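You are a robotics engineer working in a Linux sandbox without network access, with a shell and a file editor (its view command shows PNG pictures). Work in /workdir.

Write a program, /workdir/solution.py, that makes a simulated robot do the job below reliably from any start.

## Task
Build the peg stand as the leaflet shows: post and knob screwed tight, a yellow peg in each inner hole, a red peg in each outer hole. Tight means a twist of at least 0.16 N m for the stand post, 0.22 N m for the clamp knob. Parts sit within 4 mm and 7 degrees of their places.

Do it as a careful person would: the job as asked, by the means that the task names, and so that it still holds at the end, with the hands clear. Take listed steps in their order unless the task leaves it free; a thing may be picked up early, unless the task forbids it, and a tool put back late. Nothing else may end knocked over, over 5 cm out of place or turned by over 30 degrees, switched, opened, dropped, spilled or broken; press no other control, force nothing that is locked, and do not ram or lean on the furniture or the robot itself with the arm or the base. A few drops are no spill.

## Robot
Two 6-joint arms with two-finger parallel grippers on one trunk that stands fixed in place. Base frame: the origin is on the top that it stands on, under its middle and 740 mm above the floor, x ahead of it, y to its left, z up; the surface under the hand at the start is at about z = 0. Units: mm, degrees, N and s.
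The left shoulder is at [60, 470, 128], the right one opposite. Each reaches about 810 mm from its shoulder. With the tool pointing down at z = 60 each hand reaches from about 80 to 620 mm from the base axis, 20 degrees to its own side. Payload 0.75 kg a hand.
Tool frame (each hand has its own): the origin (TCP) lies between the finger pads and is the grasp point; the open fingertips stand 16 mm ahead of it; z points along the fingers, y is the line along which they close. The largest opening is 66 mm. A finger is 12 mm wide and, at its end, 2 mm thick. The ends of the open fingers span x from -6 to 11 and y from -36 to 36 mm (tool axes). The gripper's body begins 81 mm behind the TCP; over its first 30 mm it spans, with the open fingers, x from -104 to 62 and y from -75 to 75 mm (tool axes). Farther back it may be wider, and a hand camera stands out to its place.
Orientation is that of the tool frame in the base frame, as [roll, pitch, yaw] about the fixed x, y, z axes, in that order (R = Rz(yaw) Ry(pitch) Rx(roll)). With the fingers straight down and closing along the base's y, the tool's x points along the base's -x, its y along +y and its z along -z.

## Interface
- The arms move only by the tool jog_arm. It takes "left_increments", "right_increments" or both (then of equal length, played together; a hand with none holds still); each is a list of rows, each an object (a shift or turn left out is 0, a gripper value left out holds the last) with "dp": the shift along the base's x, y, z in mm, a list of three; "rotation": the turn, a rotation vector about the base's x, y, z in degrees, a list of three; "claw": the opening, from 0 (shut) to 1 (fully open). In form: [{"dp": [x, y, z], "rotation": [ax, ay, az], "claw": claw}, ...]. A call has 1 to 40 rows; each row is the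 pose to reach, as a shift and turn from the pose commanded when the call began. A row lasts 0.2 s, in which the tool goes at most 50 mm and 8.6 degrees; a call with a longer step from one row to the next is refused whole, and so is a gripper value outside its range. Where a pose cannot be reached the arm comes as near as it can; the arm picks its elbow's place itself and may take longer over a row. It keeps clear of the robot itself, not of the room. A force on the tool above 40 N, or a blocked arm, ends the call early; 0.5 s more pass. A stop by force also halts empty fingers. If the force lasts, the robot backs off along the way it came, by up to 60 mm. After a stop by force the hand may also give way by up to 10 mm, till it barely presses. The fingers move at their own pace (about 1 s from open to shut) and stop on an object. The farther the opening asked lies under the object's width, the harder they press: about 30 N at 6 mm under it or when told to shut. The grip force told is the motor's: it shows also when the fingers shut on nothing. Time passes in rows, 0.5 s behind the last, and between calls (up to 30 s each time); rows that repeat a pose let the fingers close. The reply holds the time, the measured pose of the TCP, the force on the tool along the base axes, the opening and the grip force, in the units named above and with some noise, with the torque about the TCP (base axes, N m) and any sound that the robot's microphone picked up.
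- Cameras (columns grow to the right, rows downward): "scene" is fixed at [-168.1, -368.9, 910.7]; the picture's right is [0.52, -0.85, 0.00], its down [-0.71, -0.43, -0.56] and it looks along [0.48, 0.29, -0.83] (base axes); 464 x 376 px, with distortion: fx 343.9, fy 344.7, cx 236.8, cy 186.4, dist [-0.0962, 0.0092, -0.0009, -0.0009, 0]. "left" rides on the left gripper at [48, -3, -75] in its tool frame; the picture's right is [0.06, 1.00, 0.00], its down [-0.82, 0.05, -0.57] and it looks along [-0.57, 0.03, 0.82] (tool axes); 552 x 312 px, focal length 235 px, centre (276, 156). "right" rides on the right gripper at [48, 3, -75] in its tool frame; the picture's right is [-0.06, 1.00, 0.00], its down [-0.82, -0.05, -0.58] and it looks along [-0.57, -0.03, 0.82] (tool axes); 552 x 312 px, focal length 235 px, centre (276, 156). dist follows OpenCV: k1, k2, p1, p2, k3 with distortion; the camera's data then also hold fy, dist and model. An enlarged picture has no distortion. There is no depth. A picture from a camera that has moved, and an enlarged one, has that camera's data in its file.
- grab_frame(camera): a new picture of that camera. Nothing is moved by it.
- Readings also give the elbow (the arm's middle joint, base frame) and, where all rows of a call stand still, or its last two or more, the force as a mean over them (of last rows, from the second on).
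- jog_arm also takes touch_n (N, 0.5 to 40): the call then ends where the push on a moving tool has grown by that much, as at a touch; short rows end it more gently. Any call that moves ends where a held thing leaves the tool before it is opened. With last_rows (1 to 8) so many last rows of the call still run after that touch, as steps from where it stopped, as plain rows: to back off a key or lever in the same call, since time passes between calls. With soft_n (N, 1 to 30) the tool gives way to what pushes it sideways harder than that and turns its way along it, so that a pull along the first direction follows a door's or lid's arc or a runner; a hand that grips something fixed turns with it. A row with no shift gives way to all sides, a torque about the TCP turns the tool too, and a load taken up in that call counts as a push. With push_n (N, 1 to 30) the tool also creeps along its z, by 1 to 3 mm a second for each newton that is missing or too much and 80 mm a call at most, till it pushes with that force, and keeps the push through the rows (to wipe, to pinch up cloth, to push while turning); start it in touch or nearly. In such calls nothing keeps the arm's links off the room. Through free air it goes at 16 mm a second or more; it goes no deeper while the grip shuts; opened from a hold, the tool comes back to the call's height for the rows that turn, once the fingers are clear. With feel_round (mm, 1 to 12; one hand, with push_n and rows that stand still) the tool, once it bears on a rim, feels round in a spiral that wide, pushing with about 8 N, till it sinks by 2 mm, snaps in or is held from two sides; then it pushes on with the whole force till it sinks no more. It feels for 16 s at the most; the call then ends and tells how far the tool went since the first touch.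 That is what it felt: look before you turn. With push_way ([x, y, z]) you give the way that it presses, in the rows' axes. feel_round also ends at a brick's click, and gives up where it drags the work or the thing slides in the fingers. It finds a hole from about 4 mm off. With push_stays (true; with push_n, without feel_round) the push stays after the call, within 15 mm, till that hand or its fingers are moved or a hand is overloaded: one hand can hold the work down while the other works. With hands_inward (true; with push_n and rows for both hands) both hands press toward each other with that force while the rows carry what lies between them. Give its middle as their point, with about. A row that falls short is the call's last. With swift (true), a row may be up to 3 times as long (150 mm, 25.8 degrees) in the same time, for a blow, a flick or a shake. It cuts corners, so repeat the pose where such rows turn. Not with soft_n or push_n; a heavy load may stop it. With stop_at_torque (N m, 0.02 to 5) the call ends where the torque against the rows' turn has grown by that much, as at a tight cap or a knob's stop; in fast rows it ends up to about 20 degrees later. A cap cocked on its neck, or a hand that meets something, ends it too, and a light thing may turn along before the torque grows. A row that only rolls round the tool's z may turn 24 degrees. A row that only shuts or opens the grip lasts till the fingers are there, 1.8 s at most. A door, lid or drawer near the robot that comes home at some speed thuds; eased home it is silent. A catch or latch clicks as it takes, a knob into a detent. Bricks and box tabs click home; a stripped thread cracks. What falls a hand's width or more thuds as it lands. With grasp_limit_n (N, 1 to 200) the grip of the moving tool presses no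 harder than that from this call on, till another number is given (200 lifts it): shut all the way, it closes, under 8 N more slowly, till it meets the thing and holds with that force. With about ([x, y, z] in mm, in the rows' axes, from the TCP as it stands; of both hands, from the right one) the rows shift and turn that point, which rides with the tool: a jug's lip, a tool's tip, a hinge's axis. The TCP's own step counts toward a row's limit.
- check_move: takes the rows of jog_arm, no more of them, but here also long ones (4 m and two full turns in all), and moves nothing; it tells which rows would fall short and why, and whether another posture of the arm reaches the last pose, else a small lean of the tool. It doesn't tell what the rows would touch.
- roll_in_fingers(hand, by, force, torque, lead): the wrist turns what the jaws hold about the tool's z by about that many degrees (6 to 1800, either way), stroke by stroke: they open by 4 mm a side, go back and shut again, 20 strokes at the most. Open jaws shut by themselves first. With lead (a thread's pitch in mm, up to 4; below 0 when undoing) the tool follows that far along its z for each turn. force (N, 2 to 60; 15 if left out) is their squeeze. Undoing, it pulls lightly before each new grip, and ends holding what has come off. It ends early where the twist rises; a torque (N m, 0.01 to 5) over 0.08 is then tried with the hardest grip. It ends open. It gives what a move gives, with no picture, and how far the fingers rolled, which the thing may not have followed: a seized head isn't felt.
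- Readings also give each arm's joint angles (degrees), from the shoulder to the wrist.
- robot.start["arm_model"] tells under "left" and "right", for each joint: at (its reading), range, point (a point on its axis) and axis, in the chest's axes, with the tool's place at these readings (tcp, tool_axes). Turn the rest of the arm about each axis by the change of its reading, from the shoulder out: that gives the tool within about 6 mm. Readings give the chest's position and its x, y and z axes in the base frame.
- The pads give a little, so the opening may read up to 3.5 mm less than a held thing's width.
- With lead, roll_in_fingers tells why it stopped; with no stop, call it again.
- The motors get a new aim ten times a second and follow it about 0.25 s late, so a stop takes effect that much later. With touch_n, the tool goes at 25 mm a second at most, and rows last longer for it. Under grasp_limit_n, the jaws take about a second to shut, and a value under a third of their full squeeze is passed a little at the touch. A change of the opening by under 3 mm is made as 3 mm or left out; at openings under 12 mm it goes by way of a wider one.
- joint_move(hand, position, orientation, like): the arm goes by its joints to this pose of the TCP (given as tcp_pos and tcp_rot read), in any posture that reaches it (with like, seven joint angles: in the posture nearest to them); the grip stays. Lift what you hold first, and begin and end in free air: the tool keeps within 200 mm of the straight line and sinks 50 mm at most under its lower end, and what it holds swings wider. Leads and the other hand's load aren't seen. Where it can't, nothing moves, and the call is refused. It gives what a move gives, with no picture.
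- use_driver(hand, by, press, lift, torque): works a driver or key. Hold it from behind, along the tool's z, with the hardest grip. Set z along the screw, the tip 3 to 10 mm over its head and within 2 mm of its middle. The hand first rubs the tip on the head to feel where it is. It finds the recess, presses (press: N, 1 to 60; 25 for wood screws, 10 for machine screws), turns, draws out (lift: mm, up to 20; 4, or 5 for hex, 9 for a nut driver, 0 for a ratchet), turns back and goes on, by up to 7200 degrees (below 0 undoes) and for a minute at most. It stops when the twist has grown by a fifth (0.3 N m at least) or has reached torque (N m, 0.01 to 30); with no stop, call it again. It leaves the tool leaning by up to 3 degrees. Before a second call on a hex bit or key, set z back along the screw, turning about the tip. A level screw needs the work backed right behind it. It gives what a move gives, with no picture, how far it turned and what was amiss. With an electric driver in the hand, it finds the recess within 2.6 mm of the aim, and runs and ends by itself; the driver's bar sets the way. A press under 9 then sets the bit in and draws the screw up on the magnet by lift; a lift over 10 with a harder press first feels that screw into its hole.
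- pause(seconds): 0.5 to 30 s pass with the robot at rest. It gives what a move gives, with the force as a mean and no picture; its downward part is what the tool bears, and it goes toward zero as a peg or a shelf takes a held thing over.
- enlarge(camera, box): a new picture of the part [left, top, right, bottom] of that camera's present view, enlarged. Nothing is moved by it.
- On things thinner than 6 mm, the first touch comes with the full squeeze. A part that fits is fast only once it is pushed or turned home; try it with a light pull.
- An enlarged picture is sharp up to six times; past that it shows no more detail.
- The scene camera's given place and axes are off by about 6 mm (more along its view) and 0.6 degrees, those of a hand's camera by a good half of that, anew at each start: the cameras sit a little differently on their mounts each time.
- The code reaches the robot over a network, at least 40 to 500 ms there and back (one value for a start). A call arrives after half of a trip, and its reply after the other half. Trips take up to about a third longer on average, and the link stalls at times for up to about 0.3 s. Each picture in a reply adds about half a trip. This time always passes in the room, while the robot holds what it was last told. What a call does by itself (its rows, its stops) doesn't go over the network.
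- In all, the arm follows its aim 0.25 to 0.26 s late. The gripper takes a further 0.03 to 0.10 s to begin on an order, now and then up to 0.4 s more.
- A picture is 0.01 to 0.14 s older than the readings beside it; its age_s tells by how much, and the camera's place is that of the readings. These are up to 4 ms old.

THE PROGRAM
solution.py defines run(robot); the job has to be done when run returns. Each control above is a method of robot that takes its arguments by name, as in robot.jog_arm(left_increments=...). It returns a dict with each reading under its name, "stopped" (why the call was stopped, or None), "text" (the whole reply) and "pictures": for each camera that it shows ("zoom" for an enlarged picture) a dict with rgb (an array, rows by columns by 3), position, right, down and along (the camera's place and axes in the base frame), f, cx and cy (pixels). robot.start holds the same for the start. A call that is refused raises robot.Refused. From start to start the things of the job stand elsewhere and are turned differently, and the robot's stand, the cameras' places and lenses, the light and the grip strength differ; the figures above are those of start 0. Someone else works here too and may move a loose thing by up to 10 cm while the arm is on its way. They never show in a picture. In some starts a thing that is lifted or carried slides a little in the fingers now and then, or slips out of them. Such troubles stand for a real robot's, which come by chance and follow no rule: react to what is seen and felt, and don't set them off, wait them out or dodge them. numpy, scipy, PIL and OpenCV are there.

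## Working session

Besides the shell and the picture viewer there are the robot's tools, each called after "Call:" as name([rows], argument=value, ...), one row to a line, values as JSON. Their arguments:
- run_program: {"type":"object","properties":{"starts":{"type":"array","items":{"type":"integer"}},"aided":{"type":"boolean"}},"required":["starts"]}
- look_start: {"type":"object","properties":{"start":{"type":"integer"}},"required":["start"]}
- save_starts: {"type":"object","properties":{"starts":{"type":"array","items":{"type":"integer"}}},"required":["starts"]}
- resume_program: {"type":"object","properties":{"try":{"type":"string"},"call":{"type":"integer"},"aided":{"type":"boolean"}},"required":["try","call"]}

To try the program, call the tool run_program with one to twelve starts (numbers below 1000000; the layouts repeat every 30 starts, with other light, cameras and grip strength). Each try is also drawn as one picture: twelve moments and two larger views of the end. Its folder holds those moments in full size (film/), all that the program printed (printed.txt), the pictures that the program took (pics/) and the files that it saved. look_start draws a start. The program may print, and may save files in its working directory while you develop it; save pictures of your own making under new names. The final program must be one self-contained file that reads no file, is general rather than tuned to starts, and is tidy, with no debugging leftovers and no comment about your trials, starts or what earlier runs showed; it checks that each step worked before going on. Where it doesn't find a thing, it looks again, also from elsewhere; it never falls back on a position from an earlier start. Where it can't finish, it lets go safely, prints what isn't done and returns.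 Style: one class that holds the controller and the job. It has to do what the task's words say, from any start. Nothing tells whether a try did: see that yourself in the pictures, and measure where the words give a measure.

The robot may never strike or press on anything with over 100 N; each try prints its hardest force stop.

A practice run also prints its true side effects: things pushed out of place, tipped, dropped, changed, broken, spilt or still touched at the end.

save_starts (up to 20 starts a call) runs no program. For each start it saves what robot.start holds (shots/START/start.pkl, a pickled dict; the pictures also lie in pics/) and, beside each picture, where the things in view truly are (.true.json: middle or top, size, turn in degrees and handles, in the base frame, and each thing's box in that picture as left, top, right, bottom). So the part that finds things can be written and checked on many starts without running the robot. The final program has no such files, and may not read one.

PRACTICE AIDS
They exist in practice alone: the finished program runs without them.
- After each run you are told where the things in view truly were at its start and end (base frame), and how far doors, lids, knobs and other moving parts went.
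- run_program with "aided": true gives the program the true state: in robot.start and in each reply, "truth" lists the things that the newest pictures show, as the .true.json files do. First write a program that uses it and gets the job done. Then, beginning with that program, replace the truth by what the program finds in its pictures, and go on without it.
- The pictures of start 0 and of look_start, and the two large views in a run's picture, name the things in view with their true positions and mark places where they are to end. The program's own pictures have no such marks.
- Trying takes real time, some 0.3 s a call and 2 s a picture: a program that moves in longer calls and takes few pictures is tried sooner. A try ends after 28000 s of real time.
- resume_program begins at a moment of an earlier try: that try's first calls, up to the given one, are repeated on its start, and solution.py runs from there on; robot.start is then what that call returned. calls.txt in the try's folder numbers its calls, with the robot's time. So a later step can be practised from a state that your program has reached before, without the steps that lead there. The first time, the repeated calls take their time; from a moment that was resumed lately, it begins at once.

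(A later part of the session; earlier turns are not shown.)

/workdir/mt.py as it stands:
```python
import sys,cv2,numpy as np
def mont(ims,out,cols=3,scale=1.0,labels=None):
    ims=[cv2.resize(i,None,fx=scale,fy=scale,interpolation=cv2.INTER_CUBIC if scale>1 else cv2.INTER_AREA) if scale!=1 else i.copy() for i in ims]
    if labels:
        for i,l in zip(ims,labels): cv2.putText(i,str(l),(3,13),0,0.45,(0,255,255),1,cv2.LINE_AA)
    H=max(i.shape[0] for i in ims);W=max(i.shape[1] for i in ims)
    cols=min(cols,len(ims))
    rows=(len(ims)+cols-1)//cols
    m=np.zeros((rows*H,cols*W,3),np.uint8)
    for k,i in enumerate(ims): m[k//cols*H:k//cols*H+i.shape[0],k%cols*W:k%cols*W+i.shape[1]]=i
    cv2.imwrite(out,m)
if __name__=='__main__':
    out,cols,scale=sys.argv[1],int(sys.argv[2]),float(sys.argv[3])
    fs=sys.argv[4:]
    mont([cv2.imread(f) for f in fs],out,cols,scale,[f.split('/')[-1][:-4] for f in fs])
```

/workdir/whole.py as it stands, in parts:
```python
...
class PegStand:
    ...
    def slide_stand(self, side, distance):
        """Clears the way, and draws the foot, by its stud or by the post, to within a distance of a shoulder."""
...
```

Call:
run_program(starts=[60,61,64,68,72,73,77,82], aided=true)

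```text
start 60: the program ran to its end; ended at 411 s after 196 calls; force stops 0; side effects: none; picture: runs/033_start60/film.png
truly, at the start (base frame, mm): weighted foot middle [201.0, -35.0, 28.0], turned 25.0 degrees; arm hub middle [485.0, -194.0, 25.0], turned 166.0 degrees; peg arm middle [205.0, 163.0, 10.0], turned -53.0 degrees; yellow hanging peg middle [211.0, -197.0, 46.0], turned -96.0 degrees; red hanging peg middle [200.0, -296.0, 46.0], turned -96.0 degrees; peg arm middle [311.0, 236.0, 27.0], turned -96.0 degrees; yellow hanging peg middle [270.0, -254.0, 46.0], turned -96.0 degrees; red hanging peg middle [206.0, -246.0, 46.0], turned -96.0 degrees; peg arm middle [370.0, 230.0, 27.0], turned -96.0 degrees; yellow hanging peg middle [259.0, -353.0, 46.0], turned -96.0 degrees; red hanging peg middle [276.0, -204.0, 46.0], turned -96.0 degrees; peg arm middle [431.0, 296.0, 17.0], turned 85.0 degrees; yellow hanging peg middle [194.0, -346.0, 46.0], turned -96.0 degrees; red hanging peg middle [265.0, -303.0, 46.0], turned -96.0 degrees; stand post middle [412.0, -165.0, 22.0], turned -158.0 degrees; clamp knob middle [381.0, -296.0, 18.0], turned -96.0 degrees
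truly, at the end (base frame, mm): weighted foot middle [267.0, 85.0, 28.0], turned 13.0 degrees; arm hub middle [268.0, 85.0, 251.0], turned -141.0 degrees; peg arm middle [486.0, 145.0, 15.0], turned -97.0 degrees; yellow hanging peg middle [218.0, -181.0, 46.0], turned -97.0 degrees; red hanging peg middle [206.0, -280.0, 46.0], turned -97.0 degrees; peg arm middle [319.0, 245.0, 27.0], turned -97.0 degrees; yellow hanging peg middle [276.0, -238.0, 46.0], turned -97.0 degrees; red hanging peg middle [212.0, -230.0, 46.0], turned -97.0 degrees; peg arm middle [378.0, 238.0, 27.0], turned -97.0 degrees; yellow hanging peg middle [264.0, -337.0, 46.0], turned -97.0 degrees; red hanging peg middle [283.0, -189.0, 46.0], turned -97.0 degrees; peg arm middle [444.0, 310.0, 17.0], turned 83.0 degrees; yellow hanging peg middle [199.0, -329.0, 46.0], turned -97.0 degrees; red hanging peg middle [270.0, -288.0, 46.0], turned -97.0 degrees; stand post middle [267.0, 85.0, 157.0], turned -114.0 degrees; clamp knob middle [386.0, -283.0, 18.0], turned -97.0 degrees
Trying again: the arm 1 lies otherwise than planned.
Trying again: the arm 3 lies otherwise than planned.
Trying again: the arm 2 lies otherwise than planned.
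stopped

start 61: the program ran to its end; ended at 671 s after 345 calls; force stops 0; side effects: none; picture: runs/033_start61/film.png
truly, at the start (base frame, mm): weighted foot middle [199.0, -18.0, 28.0], turned -123.0 degrees; arm hub middle [455.0, -13.0, 25.0], turned -59.0 degrees; peg arm middle [273.0, 253.0, 27.0], turned -100.0 degrees; yellow hanging peg middle [208.0, -184.0, 46.0], turned -100.0 degrees; red hanging peg middle [191.0, -282.0, 46.0], turned -100.0 degrees; peg arm middle [332.0, 243.0, 27.0], turned -100.0 degrees; yellow hanging peg middle [264.0, -244.0, 46.0], turned -100.0 degrees; red hanging peg middle [199.0, -233.0, 46.0], turned -100.0 degrees; peg arm middle [391.0, 233.0, 27.0], turned -100.0 degrees; yellow hanging peg middle [247.0, -343.0, 46.0], turned -100.0 degrees; red hanging peg middle [272.0, -195.0, 46.0], turned -100.0 degrees; peg arm middle [508.0, 306.0, 14.0], turned 30.0 degrees; yellow hanging peg middle [183.0, -332.0, 46.0], turned -100.0 degrees; red hanging peg middle [255.0, -293.0, 46.0], turned -100.0 degrees; stand post middle [498.0, -140.0, 19.0], turned 92.0 degrees; clamp knob middle [372.0, -293.0, 18.0], turned -100.0 degrees
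truly, at the end (base frame, mm): weighted foot middle [295.0, 99.0, 28.0], turned -122.0 degrees; arm hub middle [295.0, 99.0, 251.0], turned -51.0 degrees; peg arm middle [356.0, 148.0, 250.0], turned 39.0 degrees; yellow hanging peg middle [217.0, -167.0, 46.0], turned -100.0 degrees; red hanging peg middle [199.0, -265.0, 46.0], turned -100.0 degrees; peg arm middle [344.0, 38.0, 250.0], turned -51.0 degrees; yellow hanging peg middle [272.0, -228.0, 46.0], turned -101.0 degrees; red hanging peg middle [208.0, -216.0, 46.0], turned -100.0 degrees; peg arm middle [246.0, 161.0, 250.0], turned 129.0 degrees; yellow hanging peg middle [254.0, -326.0, 46.0], turned -100.0 degrees; red hanging peg middle [281.0, -179.0, 46.0], turned -100.0 degrees; peg arm middle [233.0, 50.0, 250.0], turned -141.0 degrees; yellow hanging peg middle [190.0, -314.0, 46.0], turned -100.0 degrees; red hanging peg middle [263.0, -277.0, 46.0], turned -101.0 degrees; stand post middle [295.0, 99.0, 157.0], turned -138.0 degrees; clamp knob middle [379.0, -278.0, 18.0], turned -100.0 degrees
Trying again: the post is not where it was.
Trying again: the arm 4 lies otherwise than planned.
Trying again: the knob lies otherwise than planned.
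stopped

start 64: the program ran to its end; ended at 392 s after 275 calls; force stops 0; side effects: drip hub is still touched; picture: runs/033_start64/film.png
truly, at the start (base frame, mm): weighted foot middle [250.0, 10.0, 28.0], turned -13.0 degrees; arm hub middle [385.0, -78.0, 25.0], turned -171.0 degrees; peg arm middle [206.0, 201.0, 21.0], turned -163.0 degrees; yellow hanging peg middle [200.0, -200.0, 46.0], turned -99.0 degrees; red hanging peg middle [183.0, -299.0, 46.0], turned -99.0 degrees; peg arm middle [249.0, 310.0, 11.0], turned -154.0 degrees; yellow hanging peg middle [256.0, -260.0, 46.0], turned -99.0 degrees; red hanging peg middle [192.0, -250.0, 46.0], turned -99.0 degrees; peg arm middle [381.0, 217.0, 27.0], turned -99.0 degrees; yellow hanging peg middle [239.0, -359.0, 46.0], turned -99.0 degrees; red hanging peg middle [264.0, -211.0, 46.0], turned -99.0 degrees; peg arm middle [494.0, 261.0, 25.0], turned -155.0 degrees; yellow hanging peg middle [175.0, -348.0, 46.0], turned -99.0 degrees; red hanging peg middle [248.0, -310.0, 46.0], turned -99.0 degrees; stand post middle [320.0, -213.0, 22.0], turned -179.0 degrees; clamp knob middle [364.0, -309.0, 18.0], turned -99.0 degrees
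truly, at the end (base frame, mm): weighted foot middle [268.0, 91.0, 28.0], turned -17.0 degrees; arm hub middle [267.0, 97.0, 310.0], turned -152.0 degrees; peg arm middle [206.0, 203.0, 21.0], turned -162.0 degrees; yellow hanging peg middle [200.0, -198.0, 46.0], turned -99.0 degrees; red hanging peg middle [183.0, -297.0, 46.0], turned -99.0 degrees; peg arm middle [250.0, 312.0, 11.0], turned -154.0 degrees; yellow hanging peg middle [256.0, -258.0, 46.0], turned -99.0 degrees; red hanging peg middle [192.0, -248.0, 46.0], turned -99.0 degrees; peg arm middle [381.0, 219.0, 27.0], turned -99.0 degrees; yellow hanging peg middle [239.0, -357.0, 46.0], turned -99.0 degrees; red hanging peg middle [264.0, -209.0, 46.0], turned -99.0 degrees; peg arm middle [494.0, 262.0, 25.0], turned -155.0 degrees; yellow hanging peg middle [175.0, -346.0, 46.0], turned -99.0 degrees; red hanging peg middle [247.0, -308.0, 46.0], turned -99.0 degrees; stand post middle [268.0, 91.0, 157.0], turned -60.0 degrees; clamp knob middle [364.0, -307.0, 18.0], turned -99.0 degrees
Trying again: it found no way there; nothing moved.
Trying again: the post does not sit in its place.
Trying again: the hub does not go in.
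stopped

start 68: the program ran to its end; ended at 546 s after 365 calls; force stops 0; side effects: drip arm3 is still touched; picture: runs/033_start68/film.png
truly, at the start (base frame, mm): weighted foot middle [174.0, 10.0, 28.0], turned -73.0 degrees; arm hub middle [437.0, 44.0, 25.0], turned 147.0 degrees; peg arm middle [237.0, 340.0, 26.0], turned -85.0 degrees; yellow hanging peg middle [227.0, -151.0, 46.0], turned -90.0 degrees; red hanging peg middle [227.0, -251.0, 46.0], turned -90.0 degrees; peg arm middle [337.0, 391.0, 15.0], turned 1.0 degrees; yellow hanging peg middle [292.0, -201.0, 46.0], turned -90.0 degrees; red hanging peg middle [227.0, -201.0, 46.0], turned -90.0 degrees; peg arm middle [337.0, 291.0, 27.0], turned -90.0 degrees; yellow hanging peg middle [293.0, -301.0, 46.0], turned -90.0 degrees; red hanging peg middle [292.0, -151.0, 46.0], turned -90.0 degrees; peg arm middle [464.0, 313.0, 15.0], turned -90.0 degrees; yellow hanging peg middle [228.0, -301.0, 46.0], turned -90.0 degrees; red hanging peg middle [292.0, -251.0, 46.0], turned -90.0 degrees; stand post middle [474.0, -88.0, 19.0], turned -122.0 degrees; clamp knob middle [407.0, -231.0, 18.0], turned -90.0 degrees
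truly, at the end (base frame, mm): weighted foot middle [263.0, 95.0, 28.0], turned -73.0 degrees; arm hub middle [263.0, 95.0, 252.0], turned 120.0 degrees; peg arm middle [331.0, 135.0, 248.0], turned 30.0 degrees; yellow hanging peg middle [232.0, -144.0, 46.0], turned -90.0 degrees; red hanging peg middle [231.0, -244.0, 46.0], turned -90.0 degrees; peg arm middle [345.0, 397.0, 15.0], turned 1.0 degrees; yellow hanging peg middle [297.0, -195.0, 46.0], turned -90.0 degrees; red hanging peg middle [232.0, -194.0, 46.0], turned -90.0 degrees; peg arm middle [342.0, 295.0, 27.0], turned -90.0 degrees; yellow hanging peg middle [296.0, -295.0, 46.0], turned -90.0 degrees; red hanging peg middle [297.0, -145.0, 46.0], turned -90.0 degrees; peg arm middle [195.0, 56.0, 317.0], turned -150.0 degrees; yellow hanging peg middle [231.0, -294.0, 46.0], turned -90.0 degrees; red hanging peg middle [296.0, -245.0, 46.0], turned -90.0 degrees; stand post middle [263.0, 95.0, 157.0], turned -88.0 degrees; clamp knob middle [411.0, -225.0, 18.0], turned -90.0 degrees
Trying again: the hub is not where it was.
Trying again: the hub does not sit in its place.
Trying again: the arm 2 does not go in.
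stopped

start 72: the program ran to its end; ended at 1064 s after 595 calls; force stops 0; side effects: drip arm0 is still touched; picture: runs/033_start72/film.png
truly, at the start (base frame, mm): weighted foot middle [314.0, -30.0, 28.0], turned 79.0 degrees; arm hub middle [388.0, 109.0, 25.0], turned -77.0 degrees; peg arm middle [197.0, 158.0, 10.0], turned 10.0 degrees; yellow hanging peg middle [220.0, -193.0, 46.0], turned -94.0 degrees; red hanging peg middle [213.0, -293.0, 46.0], turned -94.0 degrees; peg arm middle [203.0, 323.0, 14.0], turned -95.0 degrees; yellow hanging peg middle [281.0, -248.0, 46.0], turned -94.0 degrees; red hanging peg middle [217.0, -243.0, 46.0], turned -94.0 degrees; peg arm middle [337.0, 259.0, 27.0], turned 131.0 degrees; yellow hanging peg middle [274.0, -348.0, 46.0], turned -94.0 degrees; red hanging peg middle [285.0, -198.0, 46.0], turned -94.0 degrees; peg arm middle [461.0, 307.0, 14.0], turned -96.0 degrees; yellow hanging peg middle [209.0, -343.0, 46.0], turned -94.0 degrees; red hanging peg middle [278.0, -298.0, 46.0], turned -94.0 degrees; stand post middle [339.0, -218.0, 131.0], turned 76.0 degrees; clamp knob middle [341.0, -292.0, 18.0], turned -129.0 degrees
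truly, at the end (base frame, mm): weighted foot middle [262.0, 86.0, 28.0], turned 73.0 degrees; arm hub middle [262.0, 86.0, 252.0], turned 25.0 degrees; peg arm middle [294.0, 15.0, 320.0], turned -66.0 degrees; yellow hanging peg middle [219.0, -190.0, 46.0], turned -94.0 degrees; red hanging peg middle [211.0, -290.0, 46.0], turned -94.0 degrees; peg arm middle [333.0, 119.0, 251.0], turned 25.0 degrees; red hanging peg middle [215.0, -240.0, 46.0], turned -94.0 degrees; peg arm middle [228.0, 157.0, 248.0], turned 115.0 degrees; peg arm middle [190.0, 53.0, 251.0], turned -155.0 degrees; yellow hanging peg middle [207.0, -340.0, 46.0], turned -94.0 degrees; stand post middle [262.0, 86.0, 157.0], turned 97.0 degrees; peg stand board middle [353.0, -10.0, 27.0], turned -94.0 degrees
Trying again: it found no way there; nothing moved.
Trying again: the arm 3 does not go in.
Trying again: the arm 3 does not go in.
stopped

start 73: the program ran to its end; ended at 359 s after 225 calls; force stops 0; side effects: drip post is still touched; picture: runs/033_start73/film.png
truly, at the start (base frame, mm): weighted foot middle [285.0, -38.0, 28.0], turned 75.0 degrees; arm hub middle [446.0, -16.0, 25.0], turned 14.0 degrees; peg arm middle [140.0, 253.0, 15.0], turned -90.0 degrees; yellow hanging peg middle [231.0, -196.0, 46.0], turned -88.0 degrees; red hanging peg middle [234.0, -296.0, 46.0], turned -88.0 degrees; peg arm middle [277.0, 121.0, 15.0], turned 1.0 degrees; yellow hanging peg middle [297.0, -244.0, 46.0], turned -88.0 degrees; red hanging peg middle [233.0, -246.0, 46.0], turned -88.0 degrees; peg arm middle [463.0, 286.0, 15.0], turned 129.0 degrees; yellow hanging peg middle [301.0, -344.0, 46.0], turned -88.0 degrees; red hanging peg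 middle [296.0, -194.0, 46.0], turned -88.0 degrees; peg arm middle [351.0, 289.0, 26.0], turned -55.0 degrees; yellow hanging peg middle [236.0, -346.0, 46.0], turned -88.0 degrees; red hanging peg middle [299.0, -294.0, 46.0], turned -88.0 degrees; stand post middle [460.0, -101.0, 21.0], turned -75.0 degrees; clamp knob middle [413.0, -270.0, 18.0], turned -88.0 degrees
truly, at the end (base frame, mm): weighted foot middle [264.0, 82.0, 66.0], turned 69.0 degrees; arm hub middle [445.0, -13.0, 25.0], turned 14.0 degrees; peg arm middle [140.0, 253.0, 15.0], turned -90.0 degrees; peg arm middle [444.0, 139.0, 15.0], turned -88.0 degrees; peg arm middle [463.0, 289.0, 15.0], turned 129.0 degrees; yellow hanging peg middle [300.0, -341.0, 46.0], turned -88.0 degrees; peg arm middle [351.0, 291.0, 26.0], turned -55.0 degrees; stand post middle [263.0, 80.0, 195.0], turned -116.0 degrees; clamp knob middle [412.0, -268.0, 18.0], turned -88.0 degrees; peg stand board middle [343.0, 0.0, 27.0], turned -88.0 degrees; peg stand leaflet middle [642.0, 204.0, 133.0], turned -90.0 degrees
Trying again: the post does not sit in its place.
Trying again: the post does not go in.
Trying again: the post does not go in.
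stopped

start 77: the program ran to its end; ended at 351 s after 221 calls; force stops 0; side effects: drip post is still touched; picture: runs/033_start77/film.png
truly, at the start (base frame, mm): weighted foot middle [234.0, 51.0, 28.0], turned -115.0 degrees; arm hub middle [536.0, -79.0, 23.0], turned -173.0 degrees; peg arm middle [220.0, 234.0, 10.0], turned -8.0 degrees; yellow hanging peg middle [233.0, -118.0, 46.0], turned -91.0 degrees; red hanging peg middle [232.0, -218.0, 46.0], turned -91.0 degrees; peg arm middle [479.0, 355.0, 15.0], turned -98.0 degrees; yellow hanging peg middle [298.0, -168.0, 46.0], turned -91.0 degrees; red hanging peg middle [233.0, -168.0, 46.0], turned -91.0 degrees; peg arm middle [304.0, 395.0, 25.0], turned -97.0 degrees; yellow hanging peg middle [297.0, -268.0, 46.0], turned -91.0 degrees; red hanging peg middle [298.0, -118.0, 46.0], turned -91.0 degrees; peg arm middle [408.0, 322.0, 27.0], turned -91.0 degrees; yellow hanging peg middle [232.0, -268.0, 46.0], turned -91.0 degrees; red hanging peg middle [297.0, -218.0, 46.0], turned -91.0 degrees; stand post middle [412.0, -67.0, 22.0], turned -45.0 degrees; clamp knob middle [412.0, -199.0, 18.0], turned -91.0 degrees
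truly, at the end (base frame, mm): weighted foot middle [263.0, 102.0, 68.0], turned -116.0 degrees; arm hub middle [539.0, -76.0, 23.0], turned -175.0 degrees; peg arm middle [222.0, 236.0, 10.0], turned -5.0 degrees; yellow hanging peg middle [235.0, -112.0, 46.0], turned -91.0 degrees; peg arm middle [482.0, 359.0, 15.0], turned -98.0 degrees; peg arm middle [409.0, 326.0, 27.0], turned -91.0 degrees; stand post middle [265.0, 102.0, 198.0], turned -111.0 degrees; peg stand board middle [357.0, 76.0, 27.0], turned -91.0 degrees; peg stand leaflet middle [646.0, 301.0, 133.0], turned -90.0 degrees
Trying again: the post does not sit in its place.
Trying again: the post does not go in.
Trying again: the post does not go in.
stopped

start 82: the program ran to its end; ended at 1014 s after 685 calls; force stops 0; side effects: drip arm1 is still touched; picture: runs/033_start82/film.png
truly, at the start (base frame, mm): weighted foot middle [216.0, -28.0, 28.0], turned -19.0 degrees; arm hub middle [380.0, 47.0, 25.0], turned 150.0 degrees; peg arm middle [324.0, 130.0, 15.0], turned 16.0 degrees; yellow hanging peg middle [282.0, -188.0, 46.0], turned -86.0 degrees; red hanging peg middle [288.0, -288.0, 46.0], turned -86.0 degrees; peg arm middle [247.0, 313.0, 10.0], turned -8.0 degrees; yellow hanging peg middle [350.0, -234.0, 46.0], turned -86.0 degrees; red hanging peg middle [285.0, -238.0, 46.0], turned -86.0 degrees; peg arm middle [364.0, 259.0, 27.0], turned -86.0 degrees; yellow hanging peg middle [356.0, -334.0, 46.0], turned -86.0 degrees; red hanging peg middle [347.0, -184.0, 46.0], turned -86.0 degrees; peg arm middle [424.0, 263.0, 27.0], turned -86.0 degrees; yellow hanging peg middle [291.0, -338.0, 46.0], turned -86.0 degrees; red hanging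 peg middle [353.0, -284.0, 46.0], turned -86.0 degrees; stand post middle [547.0, -56.0, 19.0], turned -17.0 degrees; clamp knob middle [466.0, -257.0, 18.0], turned -86.0 degrees
truly, at the end (base frame, mm): weighted foot middle [294.0, 104.0, 28.0], turned -20.0 degrees; arm hub middle [294.0, 104.0, 252.0], turned -66.0 degrees; peg arm middle [263.0, 176.0, 249.0], turned 113.0 degrees; peg arm middle [326.0, 32.0, 322.0], turned -66.0 degrees; peg arm middle [364.0, 260.0, 27.0], turned -86.0 degrees; peg arm middle [222.0, 73.0, 248.0], turned -156.0 degrees; stand post middle [294.0, 104.0, 157.0], turned -111.0 degrees; peg stand board middle [390.0, 10.0, 27.0], turned -86.0 degrees
Trying again: the arm 4 does not go in.
Trying again: the arm 4 does not go in.
Trying again: the arm 4 does not go in.
stopped
```

```bash
cd /workdir; cat > sm <<'E'
#!/bin/bash
# one-line summary of each try of a run
for d in /workdir/runs/$1_*; do echo "== $(basename $d): $(grep -E 'STEP|TROUBLE|CRASH|PUT DOWN' $d/log.txt | sed -E "s/^\[([0-9]+) [0-9]+s\] /\1:/; s/STEP //; s/fit_part \('(.)[a-z]*',\)/\U\1/; s/slide_stand.*/slide/; s/screw .*/screw/; s/PUT DOWN.*/down/; s/seek \('([a-z0-9 ]*).*/seek \1/; s/TROUBLE (.*) \[.*'([a-z_]*)'\]/!!\1@\2/" | tr '\n' ' ')"; done
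E
chmod +x sm; ./sm 033
```

```text
== 033_start60: 27:slide 36:down 42:slide 58:P 89:screw 148:H 181:A 187:!!the arm 1 lies otherwise than planned@pick 187:A 190:!!the arm 3 lies otherwise than planned@pick 190:A 195:!!the arm 2 lies otherwise than planned@pick 196:A 
== 033_start61: 27:slide 44:P 48:!!the post is not where it was@lose 48:seek post 50:P 83:screw 142:H 176:A 216:A 249:A 257:!!the arm 4 lies otherwise than planned@pick 257:A 297:A 339:K 345:!!the knob lies otherwise than planned@pick 345:K 
== 033_start64: 27:slide 41:P 55:!!it found no way there; nothing moved@_answer 56:P 82:!!the post does not sit in its place@check_seat 82:P 124:screw 185:H 274:!!the hub does not go in@insert 275:H 
== 033_start68: 27:slide 43:P 75:screw 138:H 143:!!the hub is not where it was@lose 143:seek hub 145:H 173:!!the hub does not sit in its place@check_seat 173:H 201:A 234:A 363:!!the arm 2 does not go in@insert 365:A 
== 033_start72: 27:slide 37:down 44:slide 59:P 91:screw 147:H 182:A 228:A 245:!!it found no way there; nothing moved@_answer 246:A 267:A 309:A 454:!!the arm 3 does not go in@insert 456:A 593:!!the arm 3 does not go in@insert 595:A 
== 033_start73: 27:slide 36:down 42:slide 55:P 91:screw 150:!!the post does not sit in its place@check_seat 150:P 194:!!the post does not go in@insert 195:P 224:!!the post does not go in@insert 225:P 
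== 033_start77: 27:slide 42:P 76:screw 135:!!the post does not sit in its place@check_seat 135:P 181:!!the post does not go in@insert 182:P 220:!!the post does not go in@insert 221:P 
== 033_start82: 27:slide 37:down 45:slide 54:down 61:slide 76:P 117:screw 174:H 208:A 246:A 323:A 455:!!the arm 4 does not go in@insert 457:A 572:!!the arm 4 does not go in@insert 574:A 683:!!the arm 4 does not go in@insert 685:A 
```

```bash
cd /workdir && ./lg 033_start60 46 58 150; echo; ./lg 033_start73 91 150 150 | grep -v "see \|true"
```

```text
[46 102s] jaws l 29.2 -> 28.8 0.1
[47 104s] glide l [4.1 -0.3 -32.2] err [2.3 -1.5 0.5] [-0.4 -0.1 0.1] F [0. 0.2 2.7] 
[48 104s] see l f295 chi 1 foot:81 mat [86]
[48 104s] foot true [201. -35. 28.] tilt 0 yaw 25 err [-6.6 -3.4 -0.] dtilt 0.0
[49 107s] glide l [-2.6 1.2 -19.9] err [-0.9 -0.7 0.3] [0. -0.1 -0.1] F [1. 0. 2.5] 
[50 108s] jaws l 0 -> 7.2 32.9
[51 113s] glide l [66.7 115.8 2.2] err [-11.4 -4.6 -2.5] [0.1 0.6 -1.] F [-2.6 -16.1 -4.3] push
[52 115s] glide l [11.4 4.6 2.5] err [14.8 12.7 -2.4] [1.3 -0.2 1.4] F [-1.5 0.5 -12.1] push
[53 116s] glide l [-14.8 -12.7 2.4] err [14.9 12.4 -2.5] [1.2 -0.1 1.6] F [3.8 0.7 -9.8] push
[54 118s] glide l [-14.9 -12.4 2.5] err [-0.3 4.5 -2.3] [0.9 0.6 0.5] F [-2.9 5.7 -12.1] push
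[55 119s] glide l [0. 0. 0.] err [-0.4 -0.3 -0.1] [0. 0. 0.] F [-0.3 1. -6.7] 
[56 121s] jaws l 66 -> 65.5 0.1
[57 123s] glide l [0.8 -1.1 55.] err [0.7 -1.8 2.1] [-0.2 -0.2 -0.3] F [-1.1 -0.7 -4.9] 
[58 123s] see l f370 chi 16 foot:86 arm2:47 arm3:58 mat [23, 29]
[58 123s] foot true [267. 85. 28.] tilt 0 yaw 13 err [-8. -3.2 -0.2] dtilt 0.0
[58 123s] STEP fit_part ('post',)
[58 123s] PICK post right cost 0.0 w 22 T [-6.9 0. 76.2] tilt 80

[91 156s] STEP screw ('post',)
[93 163s] travel l park [6.8 -24.4 100.7 2.8 103.4 8.] calls 2 miss 3.1 cpu 0.0
[94 165s] jaws r 66 -> 65.8 0.1
[102 177s] travel r approach_foot [46.4 45.2 67.5 52.1 88.4 -116.2] calls 8 miss 4.3 cpu 0.3
[104 180s] jaws r 3 -> 2.6 0.2
[105 182s] glide r [-37.4 24.5 -27.1] err [0.4 0.2 -0.2] [-0.1 -0.3 -0.4] F [2.6 2.6 3.1] 
[106 183s] glide r [-0.4 -0.2 -9.8] err [1.6 2.5 6.7] [0.8 -0.6 -0.2] F [-2.8 -3.7 19.1] push
[107 184s] jaws l 46.0 -> 45.8 0.2
[109 190s] travel l screw [-64.2 19.3 49.8 2.8 110.2 -150.] calls 2 miss 3.5 cpu 0.2
[111 192s] glide l [-2.2 -1.5 -31.2] err [0.6 1.1 -0.7] [0.3 -0. -0.1] F [6.8 -10.9 5.9] 
[113 193s] glide l [-0.6 -0.6 -18.8] err [-1.7 -0.1 -0.1] [0.5 -0.1 0.2] F [5.2 -11.3 4.8] 
[114 194s] glide l [1.7 0.1 0.1] err [2. 1.4 -0.6] [-0. -0.2 -0.2] F [3.4 -9.7 2.6] 
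[115 195s] glide l [-2. -1.4 0.6] err [-0.8 -1.3 1.6] [-0.4 -0.1 -0.1] F [-4.6 10.2 -4.9] 
[116 197s] jaws l 0 -> 31.0 10.5
[117 205s] roll l 150 twist 0.07 F [5. -7.3 6.1] open 31.0
[118 206s] jaws l 46.0 -> 46.1 0.0
[119 209s] roll l -150 twist -0.01 F [0.7 -0.6 -0.6] open 46.1
[121 211s] glide l [0.8 1.9 -1.] err [-0.2 1.4 1.9] [0.1 -0. -0.1] F [4.8 -9.6 4.] 
[122 212s] glide l [0.2 -1.4 -1.9] err [-0.2 0.3 -0.5] [-0.1 -0. -0.1] F [1. -1.1 3.6] 
[123 214s] jaws l 0 -> 31.0 11.5
[124 221s] roll l 150 twist 0.05 F [1.4 -2.7 1.3] open 31.0
[125 222s] jaws l 46.0 -> 46.1 0.1
[126 226s] roll l -150 twist -0.02 F [0.3 -1.9 0.9] open 46.1
[128 227s] glide l [-0.6 2.4 -2.3] err [0. 1.6 -7.] [0.9 0.3 0.1] F [6.5 -11.6 4.3] 
[129 228s] glide l [-0. -1.6 7.] err [-0.2 0.4 -0.8] [0.1 0.2 -0.6] F [0.1 0.9 -4.8] 
[130 230s] glide l [0.2 -0.4 0.8] err [1.3 0.2 -0.8] [-0. -0.3 0.1] F [-1.1 5.4 -5.2] 
[131 231s] jaws l 0 -> 31.0 10.8
[132 239s] roll l 150 twist 0.08 F [0.7 -0.6 0.9] open 31.0
[133 240s] jaws l 46.0 -> 45.8 0.1
[134 244s] roll l -150 twist 0.01 F [2.1 -4.8 1.4] open 45.8
[136 245s] glide l [0.1 2. -0.9] err [0.4 1. 1.7] [-0.1 -0.2 0.1] F [5.1 -12.7 4.7] 
[137 247s] glide l [-0.4 -1. -1.7] err [0.6 -0.3 0.3] [0. 0.2 -0.3] F [-4.1 9.2 -5.3] 
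[138 248s] jaws l 0 -> 30.7 11.7
[139 252s] <jog_arm> stopped in row 17 (left hand): the torque grew by the amount asked; the commanded pose is now the measured one stopped in row 17 
[139 252s] roll l 44 twist 0.21 F [1.8 -4.4 4.] open 31.0
[140 253s] jaws l 0 -> 30.7 23.6
[141 255s] roll l 48 twist 0.48 F [-2.8 1.3 -1.] open 30.7
[142 256s] jaws l 46.0 -> 45.8 0.1
[143 257s] glide l [0. 0. 25.] err [0.2 0.4 8.4] [-1. -0.6 0.5] F [-5.2 10. -6.8] 
[144 259s] glide r [0. 0. 20.] err [1.2 9.2 28.9] [2.9 0.5 -0.8] F [-0.8 -1.1 -3.9] 
[145 260s] glide r [24.3 -16.5 19.] err [-1.4 1. 0.5] [0.3 0.1 -0.1] F [-0.8 -0.2 -4.6] 
[147 267s] travel l park [6.6 -24.4 100.8 3. 103.4 7.8] calls 2 miss 5.2 cpu 0.1
[148 268s] jaws r 66 -> 66.1 0.1
[149 270s] travel r watch [44.9 43.9 65.7 58.4 81.1 -137.5] calls 1 miss 5.5 cpu 0.0
[150 270s] TROUBLE the post does not sit in its place ['screw', 'check_seat']
[150 270s] STEP fit_part ('post',)
[150 270s] PICK post left cost 0.0 w 22 T [-6.9 0. 106.2] tilt 80
```

```bash
cd /workdir && ./lg 033_start73 150 150 200 | head -3; ./lg 033_start77 135 135 200| head -3; ./lg 033_start64 72 82 200 | grep -v glide;  ./lg 033_start68 168 173 200; python mt.py v/m.png 2 1.2 runs/033_start73/o/0150.jpg runs/033_start77/o/0135.jpg runs/033_start64/o/0082.jpg runs/033_start68/o/0173.jpg
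```

```text
[150 270s] see r f510 chi 20 foot:85 post:87 arm4:85 mat [60, 84, 84]
[150 270s] post true [260. 80. 157.] tilt 0 yaw -117 err [4.8 -1.6 1.9] dtilt 0.9
[150 270s] foot true [260. 80. 28.] tilt 0 yaw 70 err [3.6 -1.2 -0.2] dtilt 0.1 | tip [2.7 -1.7 1.8] lean [-0.7 0.6] sd [1. 0.7 0.5]
[135 247s] see r f495 chi 18 foot:76 post:81 arm3:84 mat [66]
[135 247s] post true [259. 100. 157.] tilt 0 yaw -111 err [0.7 -0.5 2.] dtilt 0.8
[135 247s] foot true [259. 100. 28.] tilt 0 yaw -116 err [0.6 0.9 -0.] dtilt 0.1 | tip [1.8 -2. 1.7] lean [-0.7 0.3] sd [1.1 0.7 0.5]
[72 111s] see l f461 chi 4 foot:78 post:76 knob:84 mat [86, 85]
[72 111s] post true [271. 85. 182.] tilt 1 yaw -57 err [-1.5 -2.5 0.2] dtilt -0.6
[72 111s] foot true [270. 89. 28.] tilt 0 yaw -15 err [0.7 -4.1 -0.1] dtilt 0.1 | tip [-0.8 -1.5 25.] lean [-0.1 -0.3] sd [0.5 0.7 0.4]
[77 116s] see l f461 chi 3 foot:78 post:81 knob:86 mat [83]
[77 116s] post true [272. 89. 169.] tilt 1 yaw -58 err [-1.7 -2.2 1.] dtilt -0.7
[77 116s] foot true [270. 89. 28.] tilt 0 yaw -15 err [0.7 -4.1 0.] dtilt 0.1 | tip [-0.9 1.6 12.7] lean [0.2 0.2] sd [0.6 0.7 0.4]
[79 118s] see l f461 chi 2 foot:77 post:80 mat [82]
[79 118s] post true [271. 91. 162.] tilt 1 yaw -60 err [1.2 -2.8 0.8] dtilt 0.4
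[79 118s] foot true [270. 89. 29.] tilt 1 yaw -15 err [0.7 -4.2 -0.9] dtilt -1.0 | tip [-1. 1.5 5.5] lean [1.1 0.9] sd [0.6 0.7 0.5]
[80 119s] jaws r 38.0 -> 37.7 0.1
[82 121s] see l f464 chi 10 foot:61 post:83 knob:83 mat [83, 86, 85]
[82 121s] post true [268. 91. 161.] tilt 0 yaw -60 err [0.5 -5.6 1.1] dtilt 1.8
[82 121s] foot true [268. 91. 28.] tilt 0 yaw -17 err [1.6 -5.1 -0.2] dtilt 0.1 | tip [-2.6 3.2 5.1] lean [0.6 -1.6] sd [0.8 1. 0.6]
[82 121s] TROUBLE the post does not sit in its place ['fit_part', 'insert', 'insert', 'check_seat']
[82 121s] STEP fit_part ('post',)
[82 121s] PICK post left cost 0.0 w 22 T [-6.9 0. 106.2] tilt 80
[168 298s] see r f460 chi 5 post:70 arm2:71 arm3:86 arm4:63 hub:86 mat [87]
[168 298s] hub true [264. 94. 292.] tilt 1 yaw 123 err [-0.3 -3.4 -2.] dtilt -0.3
[168 298s] post true [263. 95. 157.] tilt 0 yaw -88 err [0.4 -6.2 0.1] dtilt 0.4 | tip [2. 1.5 38.9] lean [-0.3 -0.2] sd [0.2 0.7 0.4]
[169 301s] glide l [-0.2 0.1 -34.9] err [0.6 0.4 0.1] [0.1 -0.1 0.1] F [8.1 -9.1 4.] push
[170 301s] see r f463 chi 4 post:70 arm2:71 arm3:86 arm4:64 hub:84 mat [88]
[170 301s] hub true [264. 95. 256.] tilt 1 yaw 123 err [-0.7 -3.5 -1.6] dtilt -0.4
[170 301s] post true [263. 95. 157.] tilt 0 yaw -88 err [0.2 -6.5 0.3] dtilt 0.3 | tip [2.5 1.8 3.1] lean [-0.6 -0.2] sd [0.2 0.6 0.3]
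[171 302s] jaws l 66.0 -> 65.9 0.0
[172 304s] glide l [23.6 14.3 47.6] err [0.8 1. -0.6] [0.4 -0.2 0.] F [-8.8 7.6 -9.8] 
[173 304s] see r f724 chi 9 post:66 arm3:86 arm4:61 hub:87 mat [88]
[173 304s] hub true [263. 95. 251.] tilt 0 yaw 123 err [-0. -3.6 -1.7] dtilt 0.3
[173 304s] post true [263. 95. 157.] tilt 0 yaw -88 err [0.4 -6.6 0.1] dtilt 0.3 | tip [2.1 1.7 -1.7] lean [-0.4 0.3] sd [0.2 0.6 0.3]
[173 304s] TROUBLE the hub does not sit in its place ['fit_part', 'insert', 'insert', 'check_seat']
[173 304s] STEP fit_part ('hub',)
[173 304s] PICK hub left cost 0.0 w 58 T [-4.5 0. 18.4] tilt 40
```

View /workdir/v/m.png

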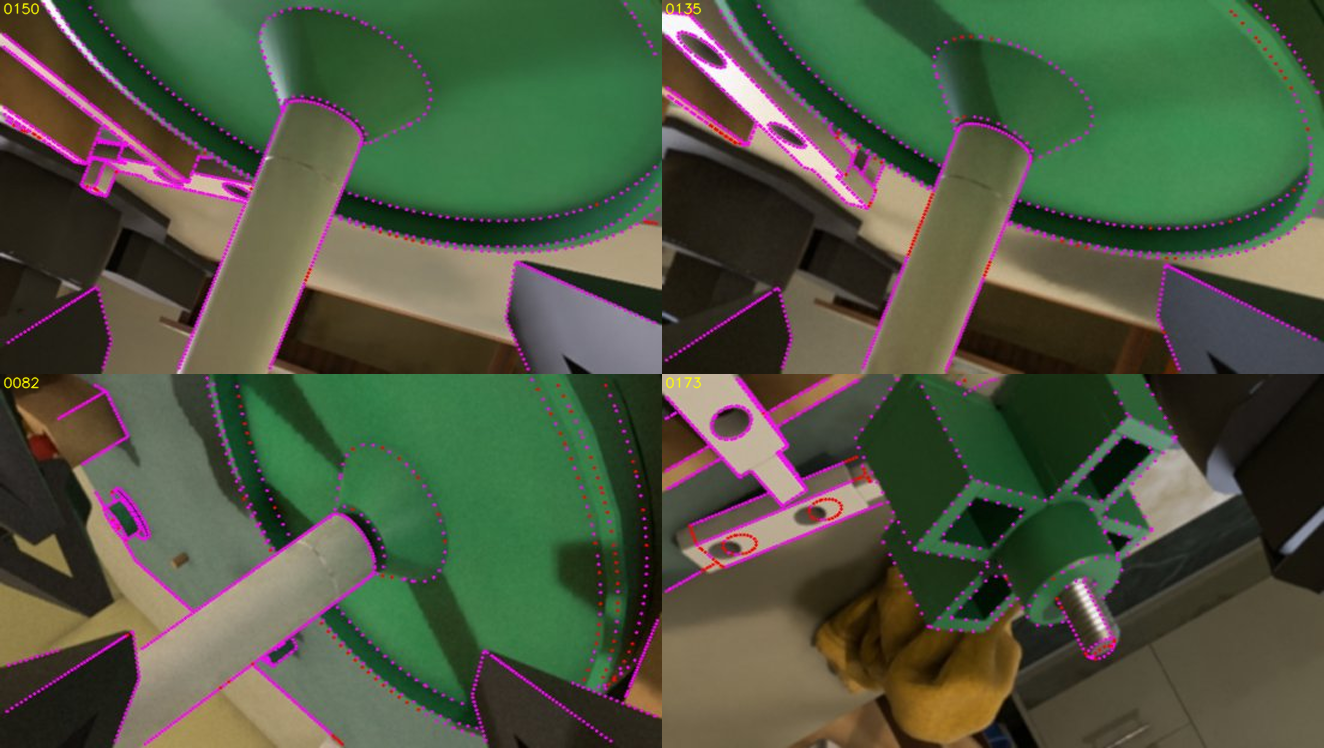

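```bash
cd /workdir && ./lg 033_start82 338 372 175 | grep -v "hub true.*dtilt [-0-9.]*$" | cut -c1-150; python mt.py v/m.png 2 1.2 $(ls runs/033_start82/o/03[4-6]*.jpg | head -6)
```

```text
[339 590s] travel l insert [-63. 18.7 51.3 23. 109.4 -87.5] calls 3 miss 15.1 cpu 0.4
[340 590s] see l f333 chi 9 post:66 hub:87 arm2:83 arm3:88 arm4:81 mat [87, 88, 87]
[340 590s] arm 4 true [365. 140. 293.] tilt 1 yaw 27 err [3.2 -0.3 -0.9] dtilt 0.7
[341 591s] jaws r 66 -> 66.1 0.0
[343 599s] travel r watch [46.2 8.2 77.2 47.1 55.9 -116.3] calls 2 miss 11.2 cpu 0.0
[344 599s] see r f555 chi 16 post:66 hub:87 arm1:87 arm2:89 arm4:83 mat [87, 85, 88]
[344 599s] arm 4 true [365. 140. 293.] tilt 1 yaw 27 err [2. -1.5 -0.] dtilt -0.1
[344 599s] hub true [294. 104. 252.] tilt 2 yaw -63 err [2.4 -1.7 -0.4] dtilt 0.0 | tip [1.7 -0.6 37.8] lean [0.8 -1.1] sd [0.2 0.3 0.2]
[345 601s] glide l [-2.1 -0.1 -7.6] err [-0.4 -0.6 -0.7] [0.4 0.2 -0.1] F [6. -10.1 5.1] 
[346 601s] see l f419 chi 15 post:68 hub:85 arm1:89 arm2:83 arm4:78 mat [88, 88]
[347 601s] see r f554 chi 2 post:64 hub:88 arm1:85 arm2:88 arm4:85 mat [87, 85, 89]
[347 601s] arm 4 true [363. 139. 286.] tilt 2 yaw 27 err [1.7 -2.1 -0.3] dtilt -0.1
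[347 601s] hub true [294. 104. 252.] tilt 2 yaw -63 err [2.5 -2. -0.2] dtilt 0.3 | tip [-0.9 -0.3 29.4] lean [0.2 -0.5] sd [0.1 0.2 0.2]
[348 603s] glide l [0.6 0.8 -2.4] err [-0.4 0.1 0.6] [-0. 0.2 -0.1] F [5.6 -11.4 4.4] 
[349 604s] glide l [0.6 -0.1 -3.6] err [-0.3 -0.3 0.8] [-0.1 -0. 0.2] F [3.9 -10.3 5.3] 
[350 605s] glide l [0.4 0.3 -3.3] err [-0.3 0.7 -0.9] [-0.1 -0.1 -0.3] F [4.3 -11. 5.2] 
[351 606s] glide l [-0. -0.6 9.4] err [0.5 0.6 1.2] [0.1 -0.1 -0.1] F [-5.1 9.9 -6.1] 
[352 608s] glide l [-0.3 -0.7 -7.2] err [-0.4 -0.9 -0.7] [-0.2 0.1 -0.] F [5.4 -9.7 5.7] 
[353 609s] glide l [0.5 0.9 -1.8] err [0.5 -0.2 -0.3] [0.1 -0.1 0.1] F [5.8 -10.6 5.1] 
[354 610s] glide l [-0.9 0.2 8.8] err [-0.5 0.1 0.3] [0. 0.1 0.] F [-4.1 8.9 -6.8] 
[355 612s] glide l [0.8 -0.1 -6.3] err [-0.8 -0.9 0.5] [-0.3 0.4 -0.1] F [4.6 -10.7 5.5] 
[356 613s] glide l [0.9 0.9 -3.] err [0.5 1.1 0.1] [0.1 -0.2 0.2] F [5.6 -9.5 4.7] 
[357 615s] glide l [0.4 -0. -10.5] err [0. 0.1 -0.8] [0. -0.1 0.1] F [4.8 -11. 5.1] push
[358 615s] see r f555 chi 12 post:68 hub:86 arm1:86 arm2:87 arm4:83 mat [87, 85, 89]
[358 615s] arm 4 true [364. 141. 267.] tilt 3 yaw 27 err [2.2 -2.2 0.3] dtilt -0.3
[358 615s] hub true [295. 104. 252.] tilt 2 yaw -63 err [1.4 -1.4 -0.5] dtilt -0.1 | tip [0.6 -0.4 10.7] lean [-0.8 0.2] sd [0.3 0.8 0.4]
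[359 617s] glide l [0.4 -0. -12.2] err [-0.5 0.5 7.1] [-1.1 -0.6 -0.] F [5.1 -9.8 9.2] push
[360 617s] see r f554 chi 4 post:68 hub:87 arm1:87 arm2:86 arm4:84 mat [87, 85, 88]
[360 617s] arm 4 true [364. 141. 262.] tilt 4 yaw 27 err [2.3 -2.1 0.3] dtilt -0.6
[360 617s] hub true [295. 105. 251.] tilt 1 yaw -62 err [1.8 -2.3 0.1] dtilt -0.5 | tip [0.4 -0.7 6.8] lean [-2.6 2.3] sd [0.3 0.8 0.4]
[361 619s] glide l [-0. -0.1 -10.3] err [-0.2 1. 10.6] [-1.4 -0.8 0.1] F [3.9 -8.4 9.6] push
[362 619s] see r f554 chi 3 post:67 hub:86 arm1:87 arm2:86 arm4:84 mat [87, 87, 88]
[362 619s] arm 4 true [364. 141. 262.] tilt 5 yaw 27 err [2.1 -1.8 0.5] dtilt -0.2
[362 619s] hub true [295. 105. 251.] tilt 1 yaw -62 err [1.7 -2.4 0.3] dtilt -0.5 | tip [0.5 -0.7 6.8] lean [-2.7 3.8] sd [0.3 0.8 0.4]
[363 621s] glide l [0. 0. 25.2] err [-0.2 0.3 0.6] [0.3 0. 0.1] F [-4.4 9. -6.4] 
[364 621s] see l f328 chi 9 post:68 hub:86 arm2:85 arm4:82 mat [88, 87, 87]
[364 621s] arm 4 true [364. 141. 288.] tilt 5 yaw 27 err [2.9 -0.4 -0.2] dtilt 0.0
[365 621s] see r f555 chi 9 post:68 hub:87 arm1:87 arm2:85 arm4:83 mat [87, 85, 88]
[365 621s] arm 4 true [364. 141. 288.] tilt 5 yaw 27 err [1.7 -1. 0.4] dtilt -0.6
[365 621s] hub true [294. 104. 252.] tilt 2 yaw -61 err [2.4 -1.9 -0.3] dtilt 0.1 | tip [1.6 -0.1 31.5] lean [-0.5 2.7] sd [0.2 0.2 0.2]
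[366 623s] glide l [-0.6 -1.6 -1.7] err [-0.3 -0.4 -0.5] [-0.4 0.1 -0.1] F [-5.7 9. -6.] 
[367 623s] see l f421 chi 10 post:69 hub:86 arm1:89 arm2:84 arm4:76 mat [88, 87]
[368 623s] see r f555 chi 1 post:66 hub:87 arm1:86 arm2:86 arm4:84 mat [87, 85, 89]
[368 623s] arm 4 true [362. 141. 286.] tilt 2 yaw 28 err [1.5 -2.2 -0.2] dtilt 0.1
[368 623s] hub true [294. 104. 252.] tilt 2 yaw -61 err [2.5 -2.1 -0.2] dtilt 0.3 | tip [-1. -0.5 29.7] lean [0.5 0.2] sd [0.1 0.2 0.2]
[369 625s] glide l [0.6 0.8 -2.6] err [1. 0.3 -0.3] [-0. 0.1 -0.2] F [5. -9.9 5.3] 
[370 626s] glide l [-0.8 -0.3 -2.7] err [-0.1 0.4 0.6] [0.2 -0.3 0.3] F [5.6 -9.8 5.9] 
[371 628s] glide l [0.2 -0.4 -3.1] err [-1.2 -1.2 -0.5] [0. 0.2 -0.2] F [5.4 -11.7 4.9] 
[372 629s] glide l [0.9 1.2 9.] err [-0.2 1.2 -0.1] [-0. -0.2 -0.2] F [-3.9 8.8 -7.] 
```

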